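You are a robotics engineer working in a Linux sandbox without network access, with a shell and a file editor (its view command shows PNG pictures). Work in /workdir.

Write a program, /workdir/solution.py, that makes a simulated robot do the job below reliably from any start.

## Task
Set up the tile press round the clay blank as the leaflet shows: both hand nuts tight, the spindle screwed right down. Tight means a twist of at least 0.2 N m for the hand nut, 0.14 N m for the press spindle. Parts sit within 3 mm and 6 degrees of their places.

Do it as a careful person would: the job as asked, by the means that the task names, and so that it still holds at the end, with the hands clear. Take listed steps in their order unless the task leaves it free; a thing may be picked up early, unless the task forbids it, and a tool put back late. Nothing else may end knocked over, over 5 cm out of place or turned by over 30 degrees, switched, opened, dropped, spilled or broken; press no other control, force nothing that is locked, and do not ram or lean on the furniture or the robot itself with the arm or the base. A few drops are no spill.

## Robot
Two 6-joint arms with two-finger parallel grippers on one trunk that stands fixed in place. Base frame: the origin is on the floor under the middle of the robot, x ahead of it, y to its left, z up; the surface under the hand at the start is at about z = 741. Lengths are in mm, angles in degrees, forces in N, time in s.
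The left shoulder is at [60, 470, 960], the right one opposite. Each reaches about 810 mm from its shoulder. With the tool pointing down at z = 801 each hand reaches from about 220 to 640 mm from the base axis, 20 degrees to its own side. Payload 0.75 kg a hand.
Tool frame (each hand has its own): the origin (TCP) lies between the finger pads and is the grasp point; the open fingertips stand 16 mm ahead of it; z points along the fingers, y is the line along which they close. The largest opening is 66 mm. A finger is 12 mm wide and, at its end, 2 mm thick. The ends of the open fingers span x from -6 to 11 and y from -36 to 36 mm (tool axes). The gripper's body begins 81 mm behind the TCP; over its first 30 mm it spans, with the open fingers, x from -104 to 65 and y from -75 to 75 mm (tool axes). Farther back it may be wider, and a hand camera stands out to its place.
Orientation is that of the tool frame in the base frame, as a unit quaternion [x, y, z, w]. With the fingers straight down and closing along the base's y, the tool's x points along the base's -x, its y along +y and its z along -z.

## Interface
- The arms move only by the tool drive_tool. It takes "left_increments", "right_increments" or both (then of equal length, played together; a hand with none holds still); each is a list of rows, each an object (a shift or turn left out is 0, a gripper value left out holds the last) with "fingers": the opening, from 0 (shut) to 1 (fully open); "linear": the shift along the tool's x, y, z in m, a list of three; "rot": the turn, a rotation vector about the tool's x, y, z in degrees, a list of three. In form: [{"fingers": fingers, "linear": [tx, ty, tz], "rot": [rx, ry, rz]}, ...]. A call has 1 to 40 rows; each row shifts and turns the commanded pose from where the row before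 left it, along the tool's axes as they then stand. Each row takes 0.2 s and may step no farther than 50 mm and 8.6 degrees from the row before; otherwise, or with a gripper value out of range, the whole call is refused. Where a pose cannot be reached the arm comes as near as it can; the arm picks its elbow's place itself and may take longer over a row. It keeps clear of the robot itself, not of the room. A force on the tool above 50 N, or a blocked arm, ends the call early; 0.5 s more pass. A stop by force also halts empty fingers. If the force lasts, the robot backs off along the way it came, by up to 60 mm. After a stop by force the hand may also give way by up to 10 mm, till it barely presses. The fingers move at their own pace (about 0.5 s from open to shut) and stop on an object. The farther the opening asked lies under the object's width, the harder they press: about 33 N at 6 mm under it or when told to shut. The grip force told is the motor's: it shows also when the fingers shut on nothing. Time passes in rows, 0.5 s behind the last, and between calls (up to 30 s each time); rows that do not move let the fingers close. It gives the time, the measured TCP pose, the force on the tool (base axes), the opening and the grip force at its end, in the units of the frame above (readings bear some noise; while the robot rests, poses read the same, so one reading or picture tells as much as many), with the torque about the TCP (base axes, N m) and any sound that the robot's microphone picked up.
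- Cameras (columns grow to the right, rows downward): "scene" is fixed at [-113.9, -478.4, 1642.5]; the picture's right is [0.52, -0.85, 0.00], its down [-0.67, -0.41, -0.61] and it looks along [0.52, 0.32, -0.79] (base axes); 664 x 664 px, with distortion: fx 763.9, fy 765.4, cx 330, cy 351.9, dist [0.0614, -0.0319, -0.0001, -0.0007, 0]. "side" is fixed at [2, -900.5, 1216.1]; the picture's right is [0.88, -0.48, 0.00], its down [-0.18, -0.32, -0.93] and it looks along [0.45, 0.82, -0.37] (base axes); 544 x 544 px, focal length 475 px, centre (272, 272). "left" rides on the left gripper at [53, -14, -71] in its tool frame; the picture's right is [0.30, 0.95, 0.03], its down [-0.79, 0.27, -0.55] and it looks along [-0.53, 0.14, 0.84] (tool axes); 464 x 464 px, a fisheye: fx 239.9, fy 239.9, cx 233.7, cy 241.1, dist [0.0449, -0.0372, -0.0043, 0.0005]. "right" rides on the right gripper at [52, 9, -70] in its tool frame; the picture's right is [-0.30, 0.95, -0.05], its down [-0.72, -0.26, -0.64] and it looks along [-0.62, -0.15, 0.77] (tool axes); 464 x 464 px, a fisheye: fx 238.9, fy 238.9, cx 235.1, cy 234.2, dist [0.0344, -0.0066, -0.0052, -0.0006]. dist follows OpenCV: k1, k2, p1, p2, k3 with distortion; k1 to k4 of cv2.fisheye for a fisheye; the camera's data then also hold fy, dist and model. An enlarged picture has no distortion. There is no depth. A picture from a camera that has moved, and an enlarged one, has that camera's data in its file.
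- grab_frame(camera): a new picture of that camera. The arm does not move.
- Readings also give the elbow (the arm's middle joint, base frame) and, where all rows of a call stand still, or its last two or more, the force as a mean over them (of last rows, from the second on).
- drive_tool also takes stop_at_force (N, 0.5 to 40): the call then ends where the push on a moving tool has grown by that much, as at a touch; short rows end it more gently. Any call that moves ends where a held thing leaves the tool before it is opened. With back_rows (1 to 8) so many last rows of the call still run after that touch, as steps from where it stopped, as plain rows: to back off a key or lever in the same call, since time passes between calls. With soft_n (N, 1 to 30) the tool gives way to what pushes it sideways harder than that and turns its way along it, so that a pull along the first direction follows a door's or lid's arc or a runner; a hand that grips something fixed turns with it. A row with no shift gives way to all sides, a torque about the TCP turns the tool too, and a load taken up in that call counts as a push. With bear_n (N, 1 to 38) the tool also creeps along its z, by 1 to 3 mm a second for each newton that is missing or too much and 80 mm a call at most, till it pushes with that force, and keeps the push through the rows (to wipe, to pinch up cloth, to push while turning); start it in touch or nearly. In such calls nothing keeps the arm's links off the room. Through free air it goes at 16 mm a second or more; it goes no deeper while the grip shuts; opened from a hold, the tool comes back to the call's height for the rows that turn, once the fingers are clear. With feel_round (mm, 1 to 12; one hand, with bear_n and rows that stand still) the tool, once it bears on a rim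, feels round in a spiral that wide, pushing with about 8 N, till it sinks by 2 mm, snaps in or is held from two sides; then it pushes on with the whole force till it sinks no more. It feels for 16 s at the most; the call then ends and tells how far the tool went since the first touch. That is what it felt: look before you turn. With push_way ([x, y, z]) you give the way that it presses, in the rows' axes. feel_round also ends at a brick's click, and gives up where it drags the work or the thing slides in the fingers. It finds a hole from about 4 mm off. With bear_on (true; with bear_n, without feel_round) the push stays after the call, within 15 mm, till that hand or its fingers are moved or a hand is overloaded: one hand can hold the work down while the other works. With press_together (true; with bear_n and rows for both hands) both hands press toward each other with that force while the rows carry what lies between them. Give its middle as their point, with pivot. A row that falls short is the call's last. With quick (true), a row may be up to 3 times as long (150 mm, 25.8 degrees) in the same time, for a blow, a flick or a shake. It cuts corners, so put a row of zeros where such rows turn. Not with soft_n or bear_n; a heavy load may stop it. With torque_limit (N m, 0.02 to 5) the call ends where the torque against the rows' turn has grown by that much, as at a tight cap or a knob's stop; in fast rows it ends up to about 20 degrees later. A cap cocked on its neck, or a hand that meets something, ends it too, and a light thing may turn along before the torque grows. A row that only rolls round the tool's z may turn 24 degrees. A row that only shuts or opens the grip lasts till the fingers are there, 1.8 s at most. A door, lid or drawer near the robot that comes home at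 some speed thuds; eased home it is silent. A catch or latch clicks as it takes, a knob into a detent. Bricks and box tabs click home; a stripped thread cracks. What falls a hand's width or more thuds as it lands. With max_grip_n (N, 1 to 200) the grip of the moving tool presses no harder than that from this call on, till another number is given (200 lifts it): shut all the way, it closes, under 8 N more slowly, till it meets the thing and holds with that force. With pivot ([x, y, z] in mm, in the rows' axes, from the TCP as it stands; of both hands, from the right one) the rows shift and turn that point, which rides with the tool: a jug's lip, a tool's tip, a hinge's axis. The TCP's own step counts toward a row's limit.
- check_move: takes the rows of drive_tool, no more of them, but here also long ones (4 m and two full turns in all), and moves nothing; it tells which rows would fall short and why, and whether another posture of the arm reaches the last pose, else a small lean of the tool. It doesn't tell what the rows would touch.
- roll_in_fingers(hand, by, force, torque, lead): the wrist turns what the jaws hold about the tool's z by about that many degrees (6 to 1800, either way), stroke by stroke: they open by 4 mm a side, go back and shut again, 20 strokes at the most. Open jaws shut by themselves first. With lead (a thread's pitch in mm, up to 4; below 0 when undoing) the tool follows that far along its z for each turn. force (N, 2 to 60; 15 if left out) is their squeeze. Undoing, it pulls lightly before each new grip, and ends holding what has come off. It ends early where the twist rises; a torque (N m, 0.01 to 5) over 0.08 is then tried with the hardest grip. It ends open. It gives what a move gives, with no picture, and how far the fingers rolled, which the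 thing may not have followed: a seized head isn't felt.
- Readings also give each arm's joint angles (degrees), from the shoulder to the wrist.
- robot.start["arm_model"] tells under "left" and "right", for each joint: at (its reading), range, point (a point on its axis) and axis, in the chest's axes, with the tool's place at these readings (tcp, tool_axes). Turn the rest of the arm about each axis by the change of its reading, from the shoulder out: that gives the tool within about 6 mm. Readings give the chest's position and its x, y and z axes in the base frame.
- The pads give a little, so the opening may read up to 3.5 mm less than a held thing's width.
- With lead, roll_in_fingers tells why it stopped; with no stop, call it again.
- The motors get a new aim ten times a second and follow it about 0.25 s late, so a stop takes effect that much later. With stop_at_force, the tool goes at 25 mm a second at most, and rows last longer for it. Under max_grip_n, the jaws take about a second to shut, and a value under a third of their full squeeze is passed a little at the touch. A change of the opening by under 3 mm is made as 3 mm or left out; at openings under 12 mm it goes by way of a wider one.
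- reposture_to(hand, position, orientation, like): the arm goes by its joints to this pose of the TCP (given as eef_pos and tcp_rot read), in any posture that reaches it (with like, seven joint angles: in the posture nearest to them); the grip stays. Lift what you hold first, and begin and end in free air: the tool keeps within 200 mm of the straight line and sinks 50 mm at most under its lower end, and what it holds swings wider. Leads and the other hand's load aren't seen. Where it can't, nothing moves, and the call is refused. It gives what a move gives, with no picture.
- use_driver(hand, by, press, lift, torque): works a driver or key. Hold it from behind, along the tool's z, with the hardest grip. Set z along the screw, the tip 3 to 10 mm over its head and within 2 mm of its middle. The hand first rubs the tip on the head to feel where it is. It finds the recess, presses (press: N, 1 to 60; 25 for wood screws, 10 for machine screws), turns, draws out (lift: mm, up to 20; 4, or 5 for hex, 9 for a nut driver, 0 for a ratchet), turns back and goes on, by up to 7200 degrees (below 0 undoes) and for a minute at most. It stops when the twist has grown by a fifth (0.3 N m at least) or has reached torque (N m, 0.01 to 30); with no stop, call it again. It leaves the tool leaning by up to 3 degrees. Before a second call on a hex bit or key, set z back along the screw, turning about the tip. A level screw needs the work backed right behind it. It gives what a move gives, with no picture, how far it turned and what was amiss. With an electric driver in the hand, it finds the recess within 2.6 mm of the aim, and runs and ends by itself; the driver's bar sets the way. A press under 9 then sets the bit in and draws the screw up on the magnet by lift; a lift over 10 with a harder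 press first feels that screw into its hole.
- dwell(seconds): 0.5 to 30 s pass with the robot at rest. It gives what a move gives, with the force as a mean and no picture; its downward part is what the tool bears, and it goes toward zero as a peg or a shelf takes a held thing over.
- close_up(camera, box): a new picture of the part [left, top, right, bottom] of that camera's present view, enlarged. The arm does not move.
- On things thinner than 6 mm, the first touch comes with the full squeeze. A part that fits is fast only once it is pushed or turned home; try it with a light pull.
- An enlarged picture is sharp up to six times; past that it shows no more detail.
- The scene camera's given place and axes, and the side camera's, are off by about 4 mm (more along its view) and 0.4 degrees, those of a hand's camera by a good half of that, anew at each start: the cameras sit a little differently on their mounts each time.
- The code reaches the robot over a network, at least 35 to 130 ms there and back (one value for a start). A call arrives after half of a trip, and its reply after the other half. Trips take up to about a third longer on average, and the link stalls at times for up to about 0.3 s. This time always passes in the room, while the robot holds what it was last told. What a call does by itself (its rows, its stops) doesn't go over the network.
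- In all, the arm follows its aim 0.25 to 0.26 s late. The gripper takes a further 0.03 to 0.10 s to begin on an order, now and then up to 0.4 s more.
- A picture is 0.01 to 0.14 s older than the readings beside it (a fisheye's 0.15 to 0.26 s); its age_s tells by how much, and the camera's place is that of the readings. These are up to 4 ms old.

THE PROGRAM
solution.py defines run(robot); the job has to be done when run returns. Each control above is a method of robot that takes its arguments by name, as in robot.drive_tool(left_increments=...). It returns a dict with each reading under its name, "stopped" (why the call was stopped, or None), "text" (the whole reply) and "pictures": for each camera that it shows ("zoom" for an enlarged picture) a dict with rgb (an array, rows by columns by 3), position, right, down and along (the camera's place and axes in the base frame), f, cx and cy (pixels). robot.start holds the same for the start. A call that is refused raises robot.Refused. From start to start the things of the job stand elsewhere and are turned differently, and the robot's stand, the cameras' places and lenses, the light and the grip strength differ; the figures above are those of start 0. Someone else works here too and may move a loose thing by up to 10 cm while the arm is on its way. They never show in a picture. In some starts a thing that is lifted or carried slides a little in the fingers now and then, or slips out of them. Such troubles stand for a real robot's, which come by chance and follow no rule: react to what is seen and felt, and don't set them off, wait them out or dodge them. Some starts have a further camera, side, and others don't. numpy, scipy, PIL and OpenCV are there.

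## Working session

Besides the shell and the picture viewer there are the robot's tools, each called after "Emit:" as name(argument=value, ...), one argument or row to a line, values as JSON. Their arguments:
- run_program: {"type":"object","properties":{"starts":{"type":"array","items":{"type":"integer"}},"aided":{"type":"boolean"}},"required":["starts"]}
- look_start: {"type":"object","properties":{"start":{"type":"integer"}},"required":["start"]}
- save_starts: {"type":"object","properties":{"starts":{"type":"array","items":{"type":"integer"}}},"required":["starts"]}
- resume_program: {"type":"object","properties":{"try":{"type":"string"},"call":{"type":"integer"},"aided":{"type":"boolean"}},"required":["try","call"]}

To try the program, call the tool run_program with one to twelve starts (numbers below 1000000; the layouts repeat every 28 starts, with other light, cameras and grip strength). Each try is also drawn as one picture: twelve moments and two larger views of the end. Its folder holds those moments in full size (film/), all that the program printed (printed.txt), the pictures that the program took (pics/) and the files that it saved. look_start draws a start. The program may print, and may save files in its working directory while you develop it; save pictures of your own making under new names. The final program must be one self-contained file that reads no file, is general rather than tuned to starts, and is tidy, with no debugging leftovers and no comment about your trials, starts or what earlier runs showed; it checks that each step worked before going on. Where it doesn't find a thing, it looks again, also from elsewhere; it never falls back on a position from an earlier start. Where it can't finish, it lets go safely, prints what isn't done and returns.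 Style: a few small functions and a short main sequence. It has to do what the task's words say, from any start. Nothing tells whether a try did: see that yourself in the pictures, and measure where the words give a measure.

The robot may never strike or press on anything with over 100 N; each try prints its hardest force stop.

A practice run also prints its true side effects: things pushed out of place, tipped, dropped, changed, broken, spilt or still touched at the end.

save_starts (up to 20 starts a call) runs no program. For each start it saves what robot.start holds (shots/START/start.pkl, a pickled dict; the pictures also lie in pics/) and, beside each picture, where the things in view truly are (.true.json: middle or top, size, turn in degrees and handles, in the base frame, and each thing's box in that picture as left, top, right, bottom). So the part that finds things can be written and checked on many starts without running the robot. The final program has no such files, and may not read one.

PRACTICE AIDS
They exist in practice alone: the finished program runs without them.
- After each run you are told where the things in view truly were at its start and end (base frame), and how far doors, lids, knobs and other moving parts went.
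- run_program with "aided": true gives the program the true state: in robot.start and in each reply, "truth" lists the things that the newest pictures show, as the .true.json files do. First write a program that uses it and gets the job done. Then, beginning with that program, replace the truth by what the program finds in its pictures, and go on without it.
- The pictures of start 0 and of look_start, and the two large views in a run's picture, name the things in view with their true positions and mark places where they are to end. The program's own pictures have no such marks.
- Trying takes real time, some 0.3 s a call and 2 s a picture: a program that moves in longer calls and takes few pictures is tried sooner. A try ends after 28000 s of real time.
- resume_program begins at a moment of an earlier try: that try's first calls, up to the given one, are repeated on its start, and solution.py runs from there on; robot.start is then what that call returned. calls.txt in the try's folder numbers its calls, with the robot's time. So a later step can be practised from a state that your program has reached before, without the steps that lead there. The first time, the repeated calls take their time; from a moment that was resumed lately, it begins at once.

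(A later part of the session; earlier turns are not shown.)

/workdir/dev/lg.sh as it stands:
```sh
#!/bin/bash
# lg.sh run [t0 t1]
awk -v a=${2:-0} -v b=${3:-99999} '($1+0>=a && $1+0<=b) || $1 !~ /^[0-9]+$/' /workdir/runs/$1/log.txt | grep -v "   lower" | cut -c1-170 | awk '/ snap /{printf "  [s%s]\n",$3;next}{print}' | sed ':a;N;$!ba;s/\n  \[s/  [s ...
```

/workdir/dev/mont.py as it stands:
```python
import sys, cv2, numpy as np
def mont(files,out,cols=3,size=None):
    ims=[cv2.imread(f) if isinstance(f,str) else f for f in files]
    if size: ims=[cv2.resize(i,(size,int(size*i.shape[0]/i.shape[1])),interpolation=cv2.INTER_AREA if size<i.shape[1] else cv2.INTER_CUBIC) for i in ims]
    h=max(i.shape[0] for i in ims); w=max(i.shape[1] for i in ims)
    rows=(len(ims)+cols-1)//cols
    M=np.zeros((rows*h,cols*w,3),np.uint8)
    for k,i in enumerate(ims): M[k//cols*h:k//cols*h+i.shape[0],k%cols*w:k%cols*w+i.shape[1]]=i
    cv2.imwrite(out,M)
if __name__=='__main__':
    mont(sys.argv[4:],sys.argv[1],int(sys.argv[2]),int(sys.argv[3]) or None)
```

```bash
cd /workdir && cat src/80_handle.py src/45_parts.py src/40_arm.py
```

```text
# ---------------------------------------------------------------- taking and leaving things

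def reach_for(bench, arm, part, grasp, opening):
    """Brings the open fingers round a part, watching it on the way."""
    arm.grip(opening)
    before = part.middle
    bench.travel(arm, shift(z=part.points[:, 2].max() - apply(part.frame @ grasp, TIP[:3, 3])[2] + 35) @ part.frame @ grasp)
    if bench.locate(arm.look(), part) < SURE or norm(part.middle - before) > 14:
        raise Trouble(f"the {part.kind} is not where it was")
    for height, tolerance in ((part.points[:, 2].max() - apply(part.frame @ grasp, TIP[:3, 3])[2] + 8, 3.0), (0, 1.5)):
        arm.lower(shift(z=height) @ part.frame @ grasp, tolerance)
        if bench.locate(arm.look(), part, 0) < 0.75 * SURE:
            raise Trouble(f"the {part.kind} has been moved")


def roomy_opening(bench, arm, part, grasp, width):
    """How far to open for a grasp. Given room to spare, it is wider for a slim lying part, which rolls off at a touch."""
    tools, slim = np.array([part.frame @ grasp]), width < 12 and tilt(part.frame) > 30
    for extra in (12, 6):
        if slim and pose_costs(bench, arm, tools, opening_for(width + extra) + 5, crowding(bench, part))[0] < NEVER:
            return opening_for(width + extra)
    return opening_for(width)


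def pick(bench, arm, part, number):
    """Takes a part with the grasp of that number, and lifts it clear."""
    grasp, width, _ = (column[number] for column in part.grasps(arm))
    part.misses.append(part.frame)
    reach_for(bench, arm, part, grasp, roomy_opening(bench, arm, part, grasp, width))
    if len(bench.group(part)) > 1:
        part.nests["taken from"] = part.frame
    log("pick", part.kind, "off", gap(part.frame @ grasp, arm.tool()))  #DEV
    if np.ptp(part.points[:, 2]) < 9:
        arm.bear(2, 1.0)
    hold = inv(arm.tool()) @ part.frame
    opening = arm.grip(0, SQUEEZE.get(part.kind, 200))
    log("gripped", opening, width, arm.value("finger_force"))  #DEV
    if not -4.5 < opening - width < 3:
        raise Trouble(f"the fingers did not get hold of the {part.kind}")
    arm.load, arm.hold = part, shift(y=-(hold @ grasp @ TIP)[1, 3]) @ hold
    part.misses, part.lifted = [], True
    arm.rise(32, 5)


def find_in_hand(view, part, hold):
    """The pose of a held part and the share of its edges found. The farther it seems to have slid, the more clearly
    the picture has to say so."""
    pinch, axes, steps = view.tool @ TIP, view.tool[:3, :3], np.linspace(-7.7, 7.7, 23)
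    local, shifts = inv(TIP) @ hold, box(steps, [0], steps + 3) @ axes.T
    fits = [fit([view], [(part.shape, local)], pinch, (0.7, 0.4, 0.3, 0.8, 0.5, 1.5), 1.2, axes=axes)]
    for angle in range(-16, 17, 4):
        guess = slide([view], part.shape, [pinch @ spin(cant, X) @ spin(angle, Y) @ local for cant in (0, -3, 3)], shifts)
        fits.append(fit([view], [(part.shape, local)], guess @ inv(local), (5, 0.5, 5, 2, 8, 2), 1.5, axes=axes))
    doubts = [0] + [0.05 + 0.009 * norm(gap(frame, pinch)) for frame, _ in fits[1:]]
    frame, score = fits[np.argmax([score - doubt for (_, score), doubt in zip(fits, doubts)])]
    log("hold", part.kind, fits[0][1], gap(inv(pinch) @ fits[0][0], np.eye(4)), score, gap(inv(pinch) @ frame, np.eye(4)))  #DEV
    snap("hold " + part.kind, view, ([(part.shape, local)], fits[0][0], []), *[([(part.shape, local)], frame, [])] * (frame is not fits[0][0]))  #DEV
    return frame @ local, score


def measure_hold(arm):
    """Measures how the load sits in the fingers, and tells whether it was recognised there."""
    part = arm.load
    view = arm.look(None if np.ptp(part.shape.points) > 85 else around(apply(arm.tool() @ arm.hold, part.shape.points), 18))
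    frame, score = find_in_hand(view, part, arm.hold)
    if view.opening < 3:
        raise Trouble(f"the {part.kind} has slipped out of the fingers")
    if score > 0.5 * SURE:
        arm.hold, part.frame = inv(view.tool) @ frame, frame
    return score > 0.5 * SURE


def let_go(arm, height=45):
    """Opens the fingers a little and draws them up."""
    arm.load = None
    arm.grip(float(arm.value("opening")) + 13)
    arm.rise(height)


def put(bench, arm, frame):
    """Lays the load on the table."""
    part = arm.load
    bench.travel(arm, shift(z=25) @ frame @ inv(arm.hold))
    measure_hold(arm)
    arm.lower(shift(z=9) @ frame @ inv(arm.hold), 5.0)
    arm.line(shift(z=-3) @ frame @ inv(arm.hold), 4)
    part.frame = frame
    let_go(arm)
    if bench.locate(arm.look(), part) < SURE:
        raise Trouble(f"the {part.kind} did not stay where it was laid")
    part.nests["laid"] = part.frame


def shoves(bench, part):
    """The ways to push a part with the shut fingertips: how awkward each is, the arm, its first and last pose."""
    maps, points, middle = crowding(bench, part), part.points, part.middle
    height = max(points[:, 2].max() - 9, bench.table + 3)
    attitudes = np.array([spin(yaw) @ spin(lean, Y) @ DOWN @ inv(TIP) for yaw in ROUND[::3] for lean in (-35, 0, 35)])
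    for angle in ROUND:
        way = turn(Z * angle)[:, 0]
        along, across, _ = ((points[points[:, 2] > height - 6] - middle) @ turn(Z * angle)).T
        start = middle + way * (along[abs(across) < 14].min(initial=0) - 14) + Z * (height - middle[2])
        tools = pose(start) @ spin(angle) @ attitudes
        blocked = (maps.mean(2) + 200 * ~bench.area)[cells(points + np.outer((15, 30, 45), way)[:, None])].mean()
        for arm in bench.arms:
            costs = sum(pose_costs(bench, arm, pose(way * step) @ tools, 0, maps) for step in (0, 20, 40, 60)) / 4
            tool = tools[costs.argmin()]
            yield costs.min() + blocked / 3 + np.ptp(points @ way) / 50, arm, tool, pose(60 * way) @ tool


def shove(bench, part):
    """Pushes a part that no hand can take off what it leans on, off its narrow side or towards free room."""
    cost, arm, start, end = min(shoves(bench, part), key=lambda found: found[0])
    log("shove", cost, start @ TIP[:, 3], gap(end, start)[:2])  #DEV
    part.misses.append(part.frame)
    if cost < NEVER / 4:
        reach_for(bench, arm, part, inv(part.frame) @ start, 0)
        arm.line(end, 4)
        arm.rise(45)


def fetch(bench, part, goals, costs, avoid=np.False_):
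    """Takes a part so that it can be brought to one of the goals. Gives the arm that holds it and the goal's number."""
    for _ in range(6):
        arm, grasp, frame, goal = next_move(bench, part, goals, costs, avoid)
        if arm is None:
            shove(bench, part)
            raise Trouble(f"no hand could bring the {part.kind} to its place")
        if apply(frame, part.shape.points)[:, 2].min() < bench.table + 2:
            bench.check_spot(part, frame)
        pick(bench, arm, part, grasp)
        if goal is not None:
            return arm, goal
        put(bench, arm, frame)
    raise Trouble(f"the {part.kind} does not come to lie as a hand needs it")


def set_aside(bench, part, avoid):
    """Moves a part out of an area."""
    goals = free_poses(bench, part, 150, part.may_rest(), avoid)
    arm, goal = fetch(bench, part, goals, grasp_costs(bench, part, goals))
    put(bench, arm, goals[goal])


def lay_down(bench, arm):
    """Lays the load on any free spot: the way it usually lies, or else with the hand upright."""
    part = arm.load
    arm.rise(50, 5)
    for rests in (part.may_rest(), [part.lying(DOWN @ pose(axes=arm.hold[:3, :3]))]):
        frames = np.reshape(free_poses(bench, part, 400, rests), (-1, 1, 4, 4)) @ np.array(part.twins)
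        tools = frames.reshape(-1, 4, 4) @ inv(arm.hold)
        costs = pose_costs(bench, arm, tools, opening_for(arm.value("opening")), crowding(bench, part))
        if costs.min(initial=NEVER) < NEVER:
            return put(bench, arm, tools[costs.argmin()] @ arm.hold)


def still_holds(arm):
    """Whether the fingers, told to shut, still meet their load."""
    before = float(arm.value("opening"))
    return before > 3 and arm.grip(0, SQUEEZE.get(arm.load.kind, 200)) > before - 3


def empty_hand(bench, arm):
    """Lays down what the hand still holds, and draws it up clear of everything."""
    for _ in range(2):
        if arm.load:
            arm.load.frame = arm.tool() @ arm.hold
        if arm.load and still_holds(arm):
            with suppress(Trouble):
                lay_down(bench, arm)
    if arm.load or arm.tool()[2, 3] < bench.table + 190:
        let_go(arm, max(10, bench.table + 200 - arm.tool()[2, 3]))


def persist(step, bench, part, *details):
    """Does a step with a part. After any trouble it frees the hands, finds the part anew and tries again."""
    astray = []
    for _ in range(10):
        try:
            for thing in dict.fromkeys(astray):
                for arm in bench.arms:
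                    empty_hand(bench, arm)
                bench.search(thing)
            return step(bench, part, *details)
        except Trouble as trouble:
            print(f"Trying again, as {trouble}.")
            log("TROUBLE", trouble)  #DEV
            DEBUG["truth"](bench, bench.arms[0], part.kind)  #DEV
            astray = [*trouble.astray, part]
    raise Lost(f"there is no end of trouble with the {part.kind}")


# ---------------------------------------------------------------- the parts (sizes at a scale of 1)

HOLES, POSTS = (-38.0, 38.0), (-75.0, 75.0)
PLATE_TOP, POST_TOP, STUD_TOP, PIN_FOOT, PIN_LENGTH = 20.3, 96.0, 124.5, 7.5, 46.0
PINS_IN_HOLDER = box((-20, 20), [0], [4.5])
PETALS = [((ring(1, corners=12) * [7.3, 3.6] + [12, 0]) @ turn(Z * angle)[:2, :2], 13) for angle in range(0, 360, 45)]
SHAPES = {
    "base": ([(rect(200, 100), 0, PLATE_TOP)] + [(ring(9, x), PLATE_TOP, POST_TOP) for x in POSTS]
             + [(ring(4, x, 16), POST_TOP, STUD_TOP) for x in POSTS], [(ring(4.2, x), PLATE_TOP) for x in HOLES]),
    "crossbar": ([(rect(190, 32), 0, 15.3), (ring(12), 15.3, 19)],
                 [(ring(6.4), z) for z in (0, 19)] + [(ring(4.7, x), z) for x in POSTS for z in (0, 15.3)]),
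    "punch": ([(rect(45.2, 45.2), 0, 9.6), (ring(11), 9.6, 28)],),
    "mould": ([(rect(100, 56), 0, 20)], [(rect(46.8, 46.8), 20)] + [(ring(4.65, x), 20) for x in HOLES],
              [(rect(27, 56, x), 0, 20) for x in (-36.5, 36.5)] + [(rect(46, 5, 0, y), 0, 20) for y in (-25.5, 25.5)]),
    "pin holder": ([(rect(80, 44), 0, 20)], [(ring(5.2, x), 20) for x in (-20, 20)]),
    "clay": ([(rect(43, 43), 0, 11)],),
    "spindle holder": ([(rect(70, 70), 0, 40)],),
    "die": ([(rect(100, 56), 0, 9), (rect(45, 45), 9, 13)], PETALS + [(ring(4.65, x), z) for x in HOLES for z in (0, 9)]),
    "spindle": ([(ring(3, corners=16), 0, 4.6), (ring(5.7, corners=96), 4.6, 41.5), (ring(9.3), 41.5, 46.3),
                 (ring(6.7), 46.3, 65), (ring(24.4), 65, 79)],),
    "nut": ([(ring(9), 0, 2.5), (ring(15, corners=8), 2.5, 16)], [(ring(4.35), 16)]),
    "pin": ([(ring(4, corners=20), 0.4, 44.8), (ring(2.9, corners=20), 45.2, PIN_LENGTH)],),
}
# Against the table's colour, as logarithms: brightness, red less green, green less blue; then their spreads.
TEAL, WOOD = ((-0.75, -0.35, -0.1), (0.35, 0.15, 0.2)), ((-0.5, 0.19, 0.3), (0.35, 0.1, 0.25))
BLACK = (-1.3, 0, -0.06), (0.5, 0.12, 0.15)
COLOURS = {"base": TEAL, "crossbar": TEAL, "pin holder": WOOD, "spindle holder": WOOD, "nut": BLACK, "spindle": BLACK,
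           "punch": ((-1, 0.92, 0.1), (0.4, 0.28, 0.5)), "clay": ((-0.5, 0.42, 0.15), (0.3, 0.16, 0.25)),
           "die": ((-0.08, 0.03, 0.11), (0.3, 0.08, 0.12)), "mould": ((-0.32, 0, -0.07), (0.32, 0.08, 0.11))}
# The ways in which a part may lie, as turns about its y axis; the usual one comes first.
RESTS = {"spindle": (73, 180), "spindle holder": (0, 90), "pin": (90, 0), "nut": (0, 90, 180), "clay": (0, 90),
         "punch": (0, 35, 123), "die": (0, 90, 180), "crossbar": (0, 90, 180)}
# Further ways in which a part may land when it falls.
FALLEN = {"die": [spin(90, X)], "mould": [spin(90, X)], "crossbar": [spin(90, X)], "spindle": [spin(0, Y), spin(55, Y)]}
# Parts with a bright boss or a flower on one face: a radius on it, a radius beside it, and whether that face is the top.
FACES = {"nut": (6.7, 11.5, False), "crossbar": (9.2, 14.5, True), "die": (13.5, 24, True)}
# How many ways round its z axis a part looks the same.
FOLDS = {"clay": 4, "punch": 4, "spindle holder": 4, "nut": 8, "spindle": 24, "pin": 12}
# Where the fingers take a part: x and z on it, the pose of that spot from the fingertips, its width, the ways round,
# and whether that grip is firm enough to put the part into the press.
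ROUND, BOTH_WAYS, CROSSWISE = range(0, 360, 15), (0, 180), (90, 270)
ASKEW = [way + angle for way in BOTH_WAYS for angle in range(-45, 46, 15)]
GRIPS = {
    "pin": [(0, 28, shift(), 8, ROUND[::2], True), (0, 39, shift(), 8, BOTH_WAYS, False)]
    + [(0, 23, shift(x, 0, -1) @ spin(90, X), PIN_LENGTH, ROUND, False) for x in (-3.5, 3.5)],
    "clay": [(0, 3.8, shift(), 43, ROUND[::6], True)],
    "punch": [(0, 18, shift(z=-3), 22, ROUND, True)],
    "crossbar": [(0, 6, shift(), 32, BOTH_WAYS, True)] + [(0, 7, spin(cant, X), 32, BOTH_WAYS, False) for cant in (-13, 13)],
    "die": [(0, 3.5, shift(x), 56, BOTH_WAYS, True) for x in (0, 8)] + [(0, 9.3, shift(), 45, CROSSWISE, False)],
    "mould": [(0, 7, shift(x), 56, BOTH_WAYS, True) for x in (0, 8)]
    + [(x, 10, shift(), 27, CROSSWISE, False) for x in (-36.5, 36.5)],
    "nut": [(0, 7, shift(-3.5), 27.7, ROUND[::3], True)],
    "base": [(x, 60, shift(z=-22), 18, ROUND, False) for x in POSTS],
    "spindle": [(0, 71, shift(-2, 0, -3), 48, ASKEW, True), (0, 28, shift(z=-4), 11, ASKEW, False)],
}
SQUEEZE = {"clay": 4.0}


class Part:
    """A thing on the table. Once it is in the press, place is its pose in the base's frame.
    Berths are places there into which it may fall by itself, nests are poses in which it has lain, and misses are poses
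    in which a hand failed to take it."""

    def __init__(self, kind, scale, frame=np.eye(4)):
        self.kind, self.scale, self.frame, self.place = kind, scale, frame, None
        self.berths, self.nests, self.misses, self.lifted, self.known_grasps = [], {}, [], False, None
        self.shape = Shape(scale, *SHAPES[kind])
        self.alone = [(self.shape, np.eye(4))]
        self.twins = [spin(angle) for angle in range(0, 360, 360 // FOLDS.get(kind, 2))]
        self.rests = [self.lying(spin(angle, Y)) for angle in RESTS.get(kind, (0,))]

    def lying(self, axes):
        """The pose with these axes that has the middle over the origin and the lowest point at height 0."""
        return shift(*-apply(axes, self.shape.middle)[:2], -apply(axes, self.shape.points)[:, 2].min()) @ axes

    def may_rest(self):
        """The ways in which it may be laid down: the one nearest to how it is turned now, and the more usual ones."""
        return self.rests[:np.argmax([rest[2, :3] @ self.frame[2, :3] for rest in self.rests]) + 1]

    def likely_rests(self):
        """The ways in which it may be found. A long part stays the right way up till it is lifted."""
        if self.lifted and self.kind in FALLEN:
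            return self.rests + [self.lying(axes) for axes in FALLEN[self.kind]]
        return self.rests[:1] if np.ptp(self.shape.points[:, 0]) > 85 else self.rests

    def credit(self, frame):
        """What a sighting in this pose is worth: less for each miss there, and for a long part on its end or side."""
        here, *missed = (np.r_[apply(seen, self.shape.middle), tilt(seen)] for seen in [frame] + self.misses)
        on_end, on_side = np.ptp(apply(frame, self.shape.points)[:, 2]) > 88, abs(frame[2, 1]) > 0.8
        return 0.85 ** (sum(norm(here - there) < 10 for there in missed) + 3 * on_end + on_side)

    @property
    def middle(self):
        return apply(self.frame, self.shape.middle)

    @property
    def points(self):
        return apply(self.frame, self.shape.points)

    @property
    def solids(self):
        return placed(self.shape.solids, self.frame)

    def grasps(self, arm):
        """The tool's poses, in the part's frame, in which the hand can take it; the width and firmness of each."""
        if self.known_grasps is None:
            found, attitudes = [], np.array([np.eye(4)] + self.rests)
            for x, z, spot, width, yaws, firm in GRIPS[self.kind]:
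                hand, pinch = arm.hand_points(width * self.scale + 9), TIP @ spot
                for yaw, lean in product(yaws, range(-180, 180, 5) if spot[2, 2] > 0.5 else BOTH_WAYS):
                    corner = Z * 4.8 * abs(np.sin(np.radians(lean))) * (spot[2, 3] == 0)
                    frame = pose(self.scale * (X * x + Z * z) + corner) @ spin(yaw) @ spin(lean, Y) @ DOWN @ inv(pinch)
                    if (attitudes @ frame)[:, 2, 2].min() < -0.45:
                        room = distance(apply(frame, hand), self.shape.solids)
                        found += [(frame, width * self.scale, firm)] * all(room > 0.04 * (TIP[2, 3] - hand[:, 2]))
            self.known_grasps = [np.array(column) for column in zip(*found)]
        return self.known_grasps


# ---------------------------------------------------------------- arms

UPPER_ARM, FOREARM, HAND = np.array([59.55, 0, 300]), 300.0, 199.7
LOW_STOP = np.array([-175, -104, 22, -175, 8, -175]) + 2.0
HIGH_STOP = np.array([175, 70, 155, 175, 126, 175]) - 2.0
DOWN = spin(180, Y)
TIP = shift(4.4, 0, 16.3)
WIDE_OPEN = 66.0
FINGER = np.r_[box((-0.4, 9.2), (0, 1.8), [16.4]), box((-19.6, 19.6), (5.4, 22), [-38])]
JAW = [FINGER, box((-24, 25), (6, 23), (-38, -81))]
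JAWS = {side: [hull(piece * [1, side, 1]) for piece in JAW] for side in (1, -1)}
PALM = [np.r_[box((-19, 19), (-75, 75), (-81, -105)), box((-33, 33), (-75, 75), (-92, -100))],
        box((-35, 28), (-30, 30), (-100, -225)), box((-108, -35), (-26, 26), (-96, -145))]


def forward(joints):
    """The tool's pose, from the shoulder."""
    upper = turn(Z * joints[0]) @ turn(Y * joints[1])
    lower = upper @ turn(Y * joints[2])
    axes = lower @ turn(Z * joints[3]) @ turn(Y * joints[4]) @ turn(Z * joints[5])
    return pose(upper @ UPPER_ARM + lower[:, 2] * FOREARM + axes[:, 2] * HAND, axes)


def backward(frames):
    """The joint angles for tool poses given from the shoulder, whatever their stops."""
    wrist, upper = frames[..., :3, 3] - frames[..., :3, 2] * HAND, norm(UPPER_ARM)
    span = np.clip(norm(wrist, axis=-1), 10, upper + FOREARM - 1e-3)
    crank, waist = np.arctan2(UPPER_ARM[0], UPPER_ARM[2]), np.arctan2(wrist[..., 1], wrist[..., 0])
    lift = np.arccos(unit(wrist)[..., 2]) - np.arccos((upper ** 2 + span ** 2 - FOREARM ** 2) / (2 * upper * span))
    bend = np.arccos((span ** 2 - upper ** 2 - FOREARM ** 2) / (2 * upper * FOREARM))
    axes = Rotation.from_euler("YZ", -np.stack([lift + bend, waist], -1)).as_matrix() @ frames[..., :3, :3]
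    return np.degrees(np.stack([waist, lift - crank, bend + crank, np.arctan2(axes[..., 1, 2], axes[..., 0, 2]),
                                np.arccos(np.clip(axes[..., 2, 2], -1, 1)),
                                np.arctan2(axes[..., 2, 1], -axes[..., 2, 0])], -1))


def rows_between(start, goal):
    """Rows of drive_tool that lead from one commanded pose to another."""
    step = gap(goal, start)
    count = int(max(norm(step[:3]) / 48, norm(step[3:]) / 8.4)) + 1
    frames = [between(start, goal, k / count) for k in range(count + 1)]
    moves = [inv(a) @ b for a, b in zip(frames, frames[1:])]
    return [{"linear": (move[:3, 3] / 1000).tolist(), "rot": turn_vector(move).tolist()} for move in moves]


def straight(start, goal, pace):
    """The poses on a straight way at so many mm a row."""
    count = int(max(norm(gap(goal, start)[:3]) / pace, norm(gap(goal, start)[3:]) / 6)) + 1
    return [between(start, goal, k / count) for k in range(1, count + 1)]


def drag(joints, ways):
    """By how much friction makes each joint's reading differ from its command, given the way it last went."""
    reach = norm(forward(joints)[:2, 3])
    return np.where(ways > 0, [-0.12, -0.4, -0.2, -0.1, -0.15, -0.12], [0.12, 0.0025 * reach, 0.3, 0.1, 0.15, 0.12])


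class Trouble(Exception):
    """A step did not work. Astray are further things that have to be found anew."""

    def __init__(self, why, *astray):
        super().__init__(why)
        self.astray = astray


class Stopped(Trouble):
    """The robot ended a move early."""


class Lost(Exception):
    """The job cannot go on."""


class Arm:
    """One arm. Poses are true ones: the readings, corrected by trim (joints, shoulder's place, camera's turn)."""

    def __init__(self, robot, side):
        self.robot, self.side, self.reply, self.rested = robot, side, robot.start, False
        self.sign = 1 if side == "left" else -1
        self.shoulder = np.add(robot.start["chest position"], robot.start["arm_model"][side]["point"][1])
        self.lens = robot.start["pictures"][side]
        self.aim = self.reading()
        self.bracket = inv(self.aim) @ camera_pose(self.lens)
        self.trim, self.ways = np.zeros(12), np.ones(6)
        self.calibrated, self.load, self.hold, self.barred = False, None, None, []

    @property
    def mount(self):
        """The camera's pose in the tool's frame."""
        return pose(axes=turn(self.trim[9:])) @ self.bracket

    def value(self, name):
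        return np.array(self.reply[f"{self.side}_{name}"])

    def reading(self):
        return pose(self.value("eef_pos"), Rotation.from_quat(self.value("tcp_rot")).as_matrix())

    def joints(self, read=None):
        return backward(pose(-self.shoulder) @ (self.reading() if read is None else read))

    def tool(self, joints=None):
        joints = self.joints() if joints is None else joints
        return pose(self.shoulder + self.trim[6:9]) @ forward(joints + self.trim[:6])

    def solve(self, frames):
        """The joint readings at which the tool has these poses."""
        return backward(pose(-self.shoulder - self.trim[6:9]) @ frames) - self.trim[:6]

    def leeway(self, frames):
        """How many degrees the joints stay off their stops at these poses."""
        joints = self.solve(frames)
        return np.minimum(joints + np.minimum(self.trim[:6], 0) - LOW_STOP, HIGH_STOP - joints).min(-1)

    def hand(self, opening):
        """The corners of the hand's convex pieces, in the tool's frame."""
        jaws = [(piece + Y * opening / 2) * [1, side, 1] for piece in JAW for side in (1, -1)]
        return jaws + PALM + [apply(self.mount, box((-9, 9), (-9, 9), (-17, -1)))]

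    def hand_points(self, opening):
        return np.vstack([skin(piece, 6 if k < 2 else 11) for k, piece in enumerate(self.hand(opening))])

    def send(self, rows, aim, **options):
        """Plays rows that end at the commanded pose aim."""
        self.rested = False
        for first in range(0, len(rows), 40):
            self.reply = self.robot.drive_tool(**{f"{self.side}_increments": rows[first:first + 40]}, **options)
            if self.reply["stopped"]:
                self.aim = self.reading()
                raise Stopped(f"the {self.side} arm was stopped: {self.reply['stopped']}")
        self.aim = aim
        DEBUG.get("trace", lambda *a: None)(self, rows)  #DEV

    def follow(self, frames, **options):
        """Goes through these poses, commanding each joint ahead by its lag."""
        rows, aim, joints = [], self.aim, self.joints()
        for frame in frames:
            before, joints = joints, self.solve(self.within_reach(frame))
            self.ways = np.where(abs(joints - before) > 0.05, np.sign(joints - before), self.ways)
            ahead = self.command(joints)
            rows, aim = rows + rows_between(aim, ahead), ahead
        self.send(rows, aim, **options)

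    def command(self, joints):
        return pose(self.shoulder) @ forward(joints - drag(joints, self.ways))

    def within_reach(self, frame):
        """The pose, drawn towards the shoulder as far as the arm's length needs."""
        inward = unit((self.shoulder - apply(frame, -Z * HAND)) * [1, 1, 0])
        for step in range(0, 100, 2):
            if self.leeway(pose(inward * step) @ frame) > min(self.leeway(self.tool()), 0) - 1.5:
                return pose(inward * step) @ frame
        raise Trouble(f"the {self.side} arm cannot reach {frame[:3, 3].round()}")

    def route(self, start, goal):
        """The poses on a way by the joints, one for each row."""
        ends = self.solve(start), self.solve(goal)
        frames = [self.tool(joints) for joints in np.linspace(*ends, 13)]
        rows = 12 * max(max(norm(gap(b, a)[:3]) / 36, norm(gap(b, a)[3:]) / 7.5) for a, b in zip(frames, frames[1:]))
        return [self.tool(joints) for joints in np.linspace(*ends, int(rows) + 2)]

    def go(self, frames, trust=1.0):
        """A move through free air, from which the arm learns how far it comes to rest off its command."""
        self.follow(frames)
        self.aim = between(self.aim, self.command(self.joints()), trust)

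    def line(self, goal, pace=15.0, **options):
        self.follow(straight(self.tool(), goal, pace), **options)

    def rise(self, height, pace=8.0):
        self.go(straight(self.tool(), shift(z=height) @ self.tool(), pace))

    def descent(self, goal, height):
        """A way straight down to a pose from at least this height: shorter moves stick and jump."""
        top = shift(z=max(height, self.tool()[2, 3] - goal[2, 3] - 6)) @ goal
        return straight(self.tool(), top, 10) + straight(top, goal, 4.5)

    def lower(self, goal, tolerance):
        """Comes down to a pose through free air, and does so again while the fingertips land too far off."""
        for count in range(10):
            self.go(self.descent(goal, 12), max(0.7 * 0.7 ** count, 0.35))
            miss = norm(gap(goal @ TIP, self.tool() @ TIP)[:3] * [1, 1, 0.5])
            log("   lower", gap(goal @ TIP, self.tool() @ TIP))  #DEV
            if miss < tolerance + 0.12 * count or miss > 7 and (count > 0 or self.value("ft_force")[2] > 12):
                break
        if miss > 7:
            self.barred.append(goal)
            raise Trouble(f"the {self.side} arm does not get to {goal[:3, 3].round()}")

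    def bear(self, force, seconds=0.2, **options):
        """Presses straight down with this force."""
        rows, down = [{} for _ in range(round(seconds * 5))], (-self.tool()[2, :3]).tolist()
        with suppress(Stopped):
            self.send(rows, self.aim, bear_n=force, push_way=down, **options)
        self.aim = self.reading()

    def roll(self, angle, pace=22.5, **options):
        """Turns the hand about its own axis, clockwise as seen from the wrist. Tells whether it went all the way."""
        count = int(np.ceil(abs(angle) / pace))
        with suppress(Stopped):
            self.send([{"rot": [0, 0, float(angle) / count]} for _ in range(count)], self.aim @ spin(angle), **options)
            return True
        return False

    def grip(self, opening, force=200):
        self.send([{"fingers": min(1.0, float(opening) / WIDE_OPEN)}], self.aim, max_grip_n=force)
        return float(self.value("opening"))

    def look(self, points=None):
        """A picture from the hand's camera: the whole of it, or the part round these points."""
        if not self.rested:
            self.reply, self.rested = self.robot.dwell(seconds=0.5), True
        if points is None:
            return View(self, self.robot.grab_frame(camera=self.side)["pictures"][self.side])
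        wide = View(self, self.lens)
        pixels = np.clip(wide.project(points), 0, wide.size)
        half = int(np.clip(np.ptp(pixels, axis=0).max() / 2 + 1, wide.size / 11, wide.size / 2))
        x, y = (int(c) for c in np.clip((pixels.min(0) + pixels.max(0)) / 2, half, wide.size - half))
        reply = self.robot.close_up(camera=self.side, box=[x - half, y - half, x + half, y + half])
        return View(self, reply["pictures"]["zoom"])

    def rest_pose(self):
        return self.tool(np.array([10.0 * self.sign, -30, 120, 0, 90, 0]))
```

```bash
cd /workdir && dev/lg.sh 048_start183 470 640; ls runs/048_start183 | head -30; cat dev/sm.py; cat runs/048_start183/printed.txt | head -40
```

```text
470 locate base 0.49 [-0.12 0.09 -0.13 -0. -0.28 0.2 ] [s44]
470 seen [-0.16 0.34 3.26 -0.4 0.02 -0.54]
474 locate base 0.6 [-0.54 0.3 0.65 -0.05 0.2 0.37] [s45]
474 mounted mould 0.85 [ 0.18 0.25 0.43 -0.49 -0.14 -0.34] [s46]
474 MARK step 4 clay
474 plan clay 1.17 now 0.0 direct 6.56 arm 0 via [380. 75. 720.68] lean 0.02 0.0 w 41.11
497 locate clay 0.73 [-0.92 -2.07 4.33 0.03 -0.03 -0.42] [s47]
500 locate clay 0.76 [-0.58 -0.21 0.17 0.02 0. 0.15] [s48]
506 locate clay 0.76 [-0.23 -0.16 0.02 -0. 0.02 0.09] [s49]
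506 pick clay off [-1.54 0.59 0.02 0.11 0.19 0.25]
508 gripped 41.3 41.11 3.9
513 hold clay 0.67 [ 0.11 0.2 -0.41 -0.11 -0.17 0.02] 0.76 [ 0.35 0.06 -1.44 2.2 1.49 0.76] [s50]
520 locate clay 0.44 [ 2.97 -1.98 -0.94 0.01 0. 1.36] [s51]
520 plan clay 0.46 now 0.4 direct 0.46 arm 1 goal [ 516.72 -279.19 771.5 ] lean 15.0 14.71 w 41.11
535 locate clay 0.61 [ 9.86 0.3 3.02 -0.01 -0.01 -0.49] [s52]
540 locate clay 0.52 [ 0.99 -0.32 -0.78 -0.01 0.01 -0.15] [s53]
542 locate clay 0.54 [-0.17 0.18 -1.09 -0.02 0.01 -0.06] [s54]
542 pick clay off [ 0.33 0.26 -0.05 -0.1 -0.04 -0.08]
547 gripped 0.0 41.11 19.6
547 TROUBLE the fingers did not get hold of the clay
571 search clay 170 [ 0.04 0.6 90.02 0.33 4.66 0.66 90.77 0.37 0.01 0.27] [s55]
571 plan clay 0.49 now 0.43 direct 0.49 arm 1 goal [ 516.72 -279.19 771.5 ] lean 15.01 14.71 w 41.11
592 locate clay 0.51 [ 4.99 -1.67 1.27 0.03 0.03 -0.45] [s56]
595 locate clay 0.54 [ 0.44 -0.27 -1.64 -0.01 0.01 -0.12] [s57]
599 locate clay 0.5 [-0.02 -0.3 -1.34 -0.01 -0. -0.26] [s58]
599 pick clay off [-1.08 -0.54 -2.44 -0.42 0.23 -0.07]
603 gripped 0.0 41.11 5.0
603 TROUBLE the fingers did not get hold of the clay
627 search clay 170 [ 0.04 0.52 90.03 0.34 4.57 0.46 90.28 0.42 0.01 0.28] [s59]
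627 plan clay 0.49 now 0.43 direct 0.49 arm 1 goal [ 516.72 -279.19 771.5 ] lean 15.02 14.71 w 41.11
 File "solution.py", line 1945, in run
 persist(assemble, bench, next(part for part in bench.all(kind) if part.place is None), *seat)
 ~~~~~~~^^^^^^^^^^^^^^^^^^^^^^^^^^^^^^^^^^^^^^^^^^^^^^^^^^^^^^^^^^^^^^^^^^^^^^^^^^^^^^^^^^^^^^
 File "solution.py", line 1571, in persist
 bench.search(thing)
 ~~~~~~~~~~~~^^^^^^^
 File "solution.py", line 1294, in search
 raise Lost(f"the {part.kind} is not to be found lying so that it can be used")
<run_path>.Lost: the clay is not to be found lying so that it can be used

calls.txt
film
film.png
log.txt
marks.pkl
pics
printed.txt
s001.jpg
s002.jpg
s003.jpg
s004.jpg
s005.jpg
s006.jpg
s007.jpg
s008.jpg
s009.jpg
s010.jpg
s011.jpg
s012.jpg
s013.jpg
s014.jpg
s015.jpg
s016.jpg
s017.jpg
s018.jpg
s019.jpg
s020.jpg
s021.jpg
s022.jpg
s023.jpg
import sys,cv2
sys.path.insert(0,'/workdir/dev')
from mont import mont
# sm.py run cols crop(x0,y0,x1,y1|-) size n...
run,cols,crop,size=sys.argv[1:5]
ims=[cv2.imread(f'/workdir/runs/{run}/s{int(n):03d}.jpg') for n in sys.argv[5:]]
if crop!='-':
    a,b,c,d=map(int,crop.split(',')); ims=[i[b:d,a:c] for i in ims]
mont(ims,'/tmp/m.png',int(cols),int(size))
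Trying again, as something has been moved where the mould is to go.
Trying again, as the fingers did not get hold of the clay.
Trying again, as the fingers did not get hold of the clay.
Trying again, as the fingers did not get hold of the clay.
Trying again, as the fingers did not get hold of the clay.
Trying again, as the fingers did not get hold of the clay.
Trying again, as the clay is not where it was.
Trying again, as the fingers did not get hold of the clay.
Trying again, as the fingers did not get hold of the clay.
Trying again, as the fingers did not get hold of the clay.
Given up, as the clay is not to be found lying so that it can be used. Not done: clay, punch, crossbar, nut, nut, spindle.
```

```bash
cd /workdir && python dev/sm.py 048_start183 3 500 49 50 51 52 53 54 55 56 58
```

```text
Traceback (most recent call last):
  File "/workdir/dev/sm.py", line 8, in <module>
    a,b,c,d=map(int,crop.split(',')); ims=[i[b:d,a:c] for i in ims]
    ^^^^^^^
ValueError: not enough values to unpack (expected 4, got 1)
```

View /tmp/m.png

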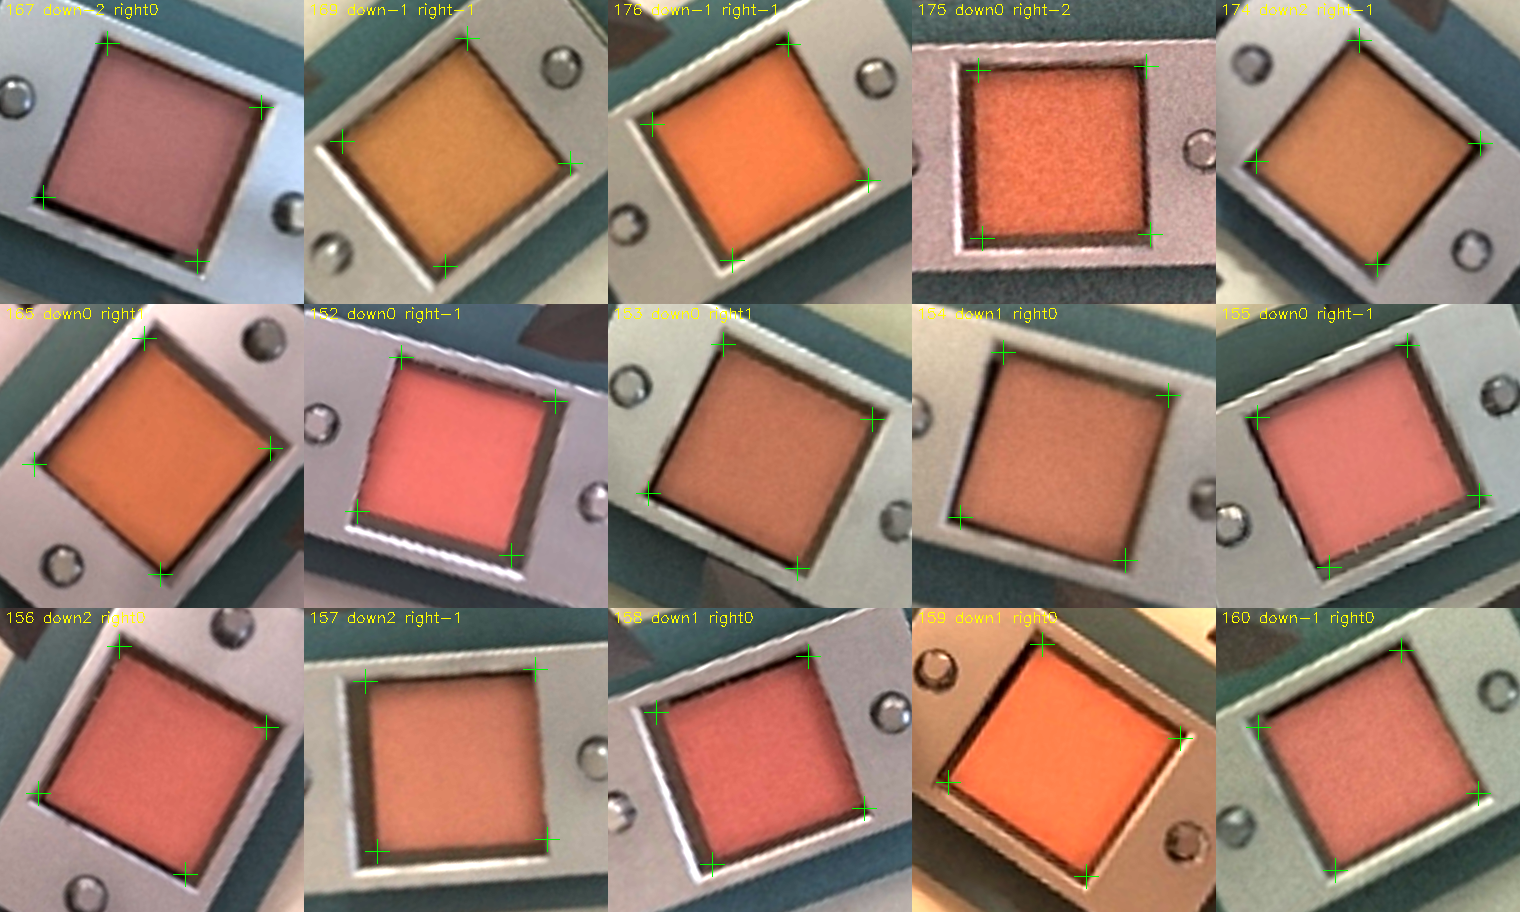

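```bash
cd /workdir && python dev/sm.py 048_start183 3 - 500 49 50 51 52 53 54 55 56 58
```

```text
(no output)
```

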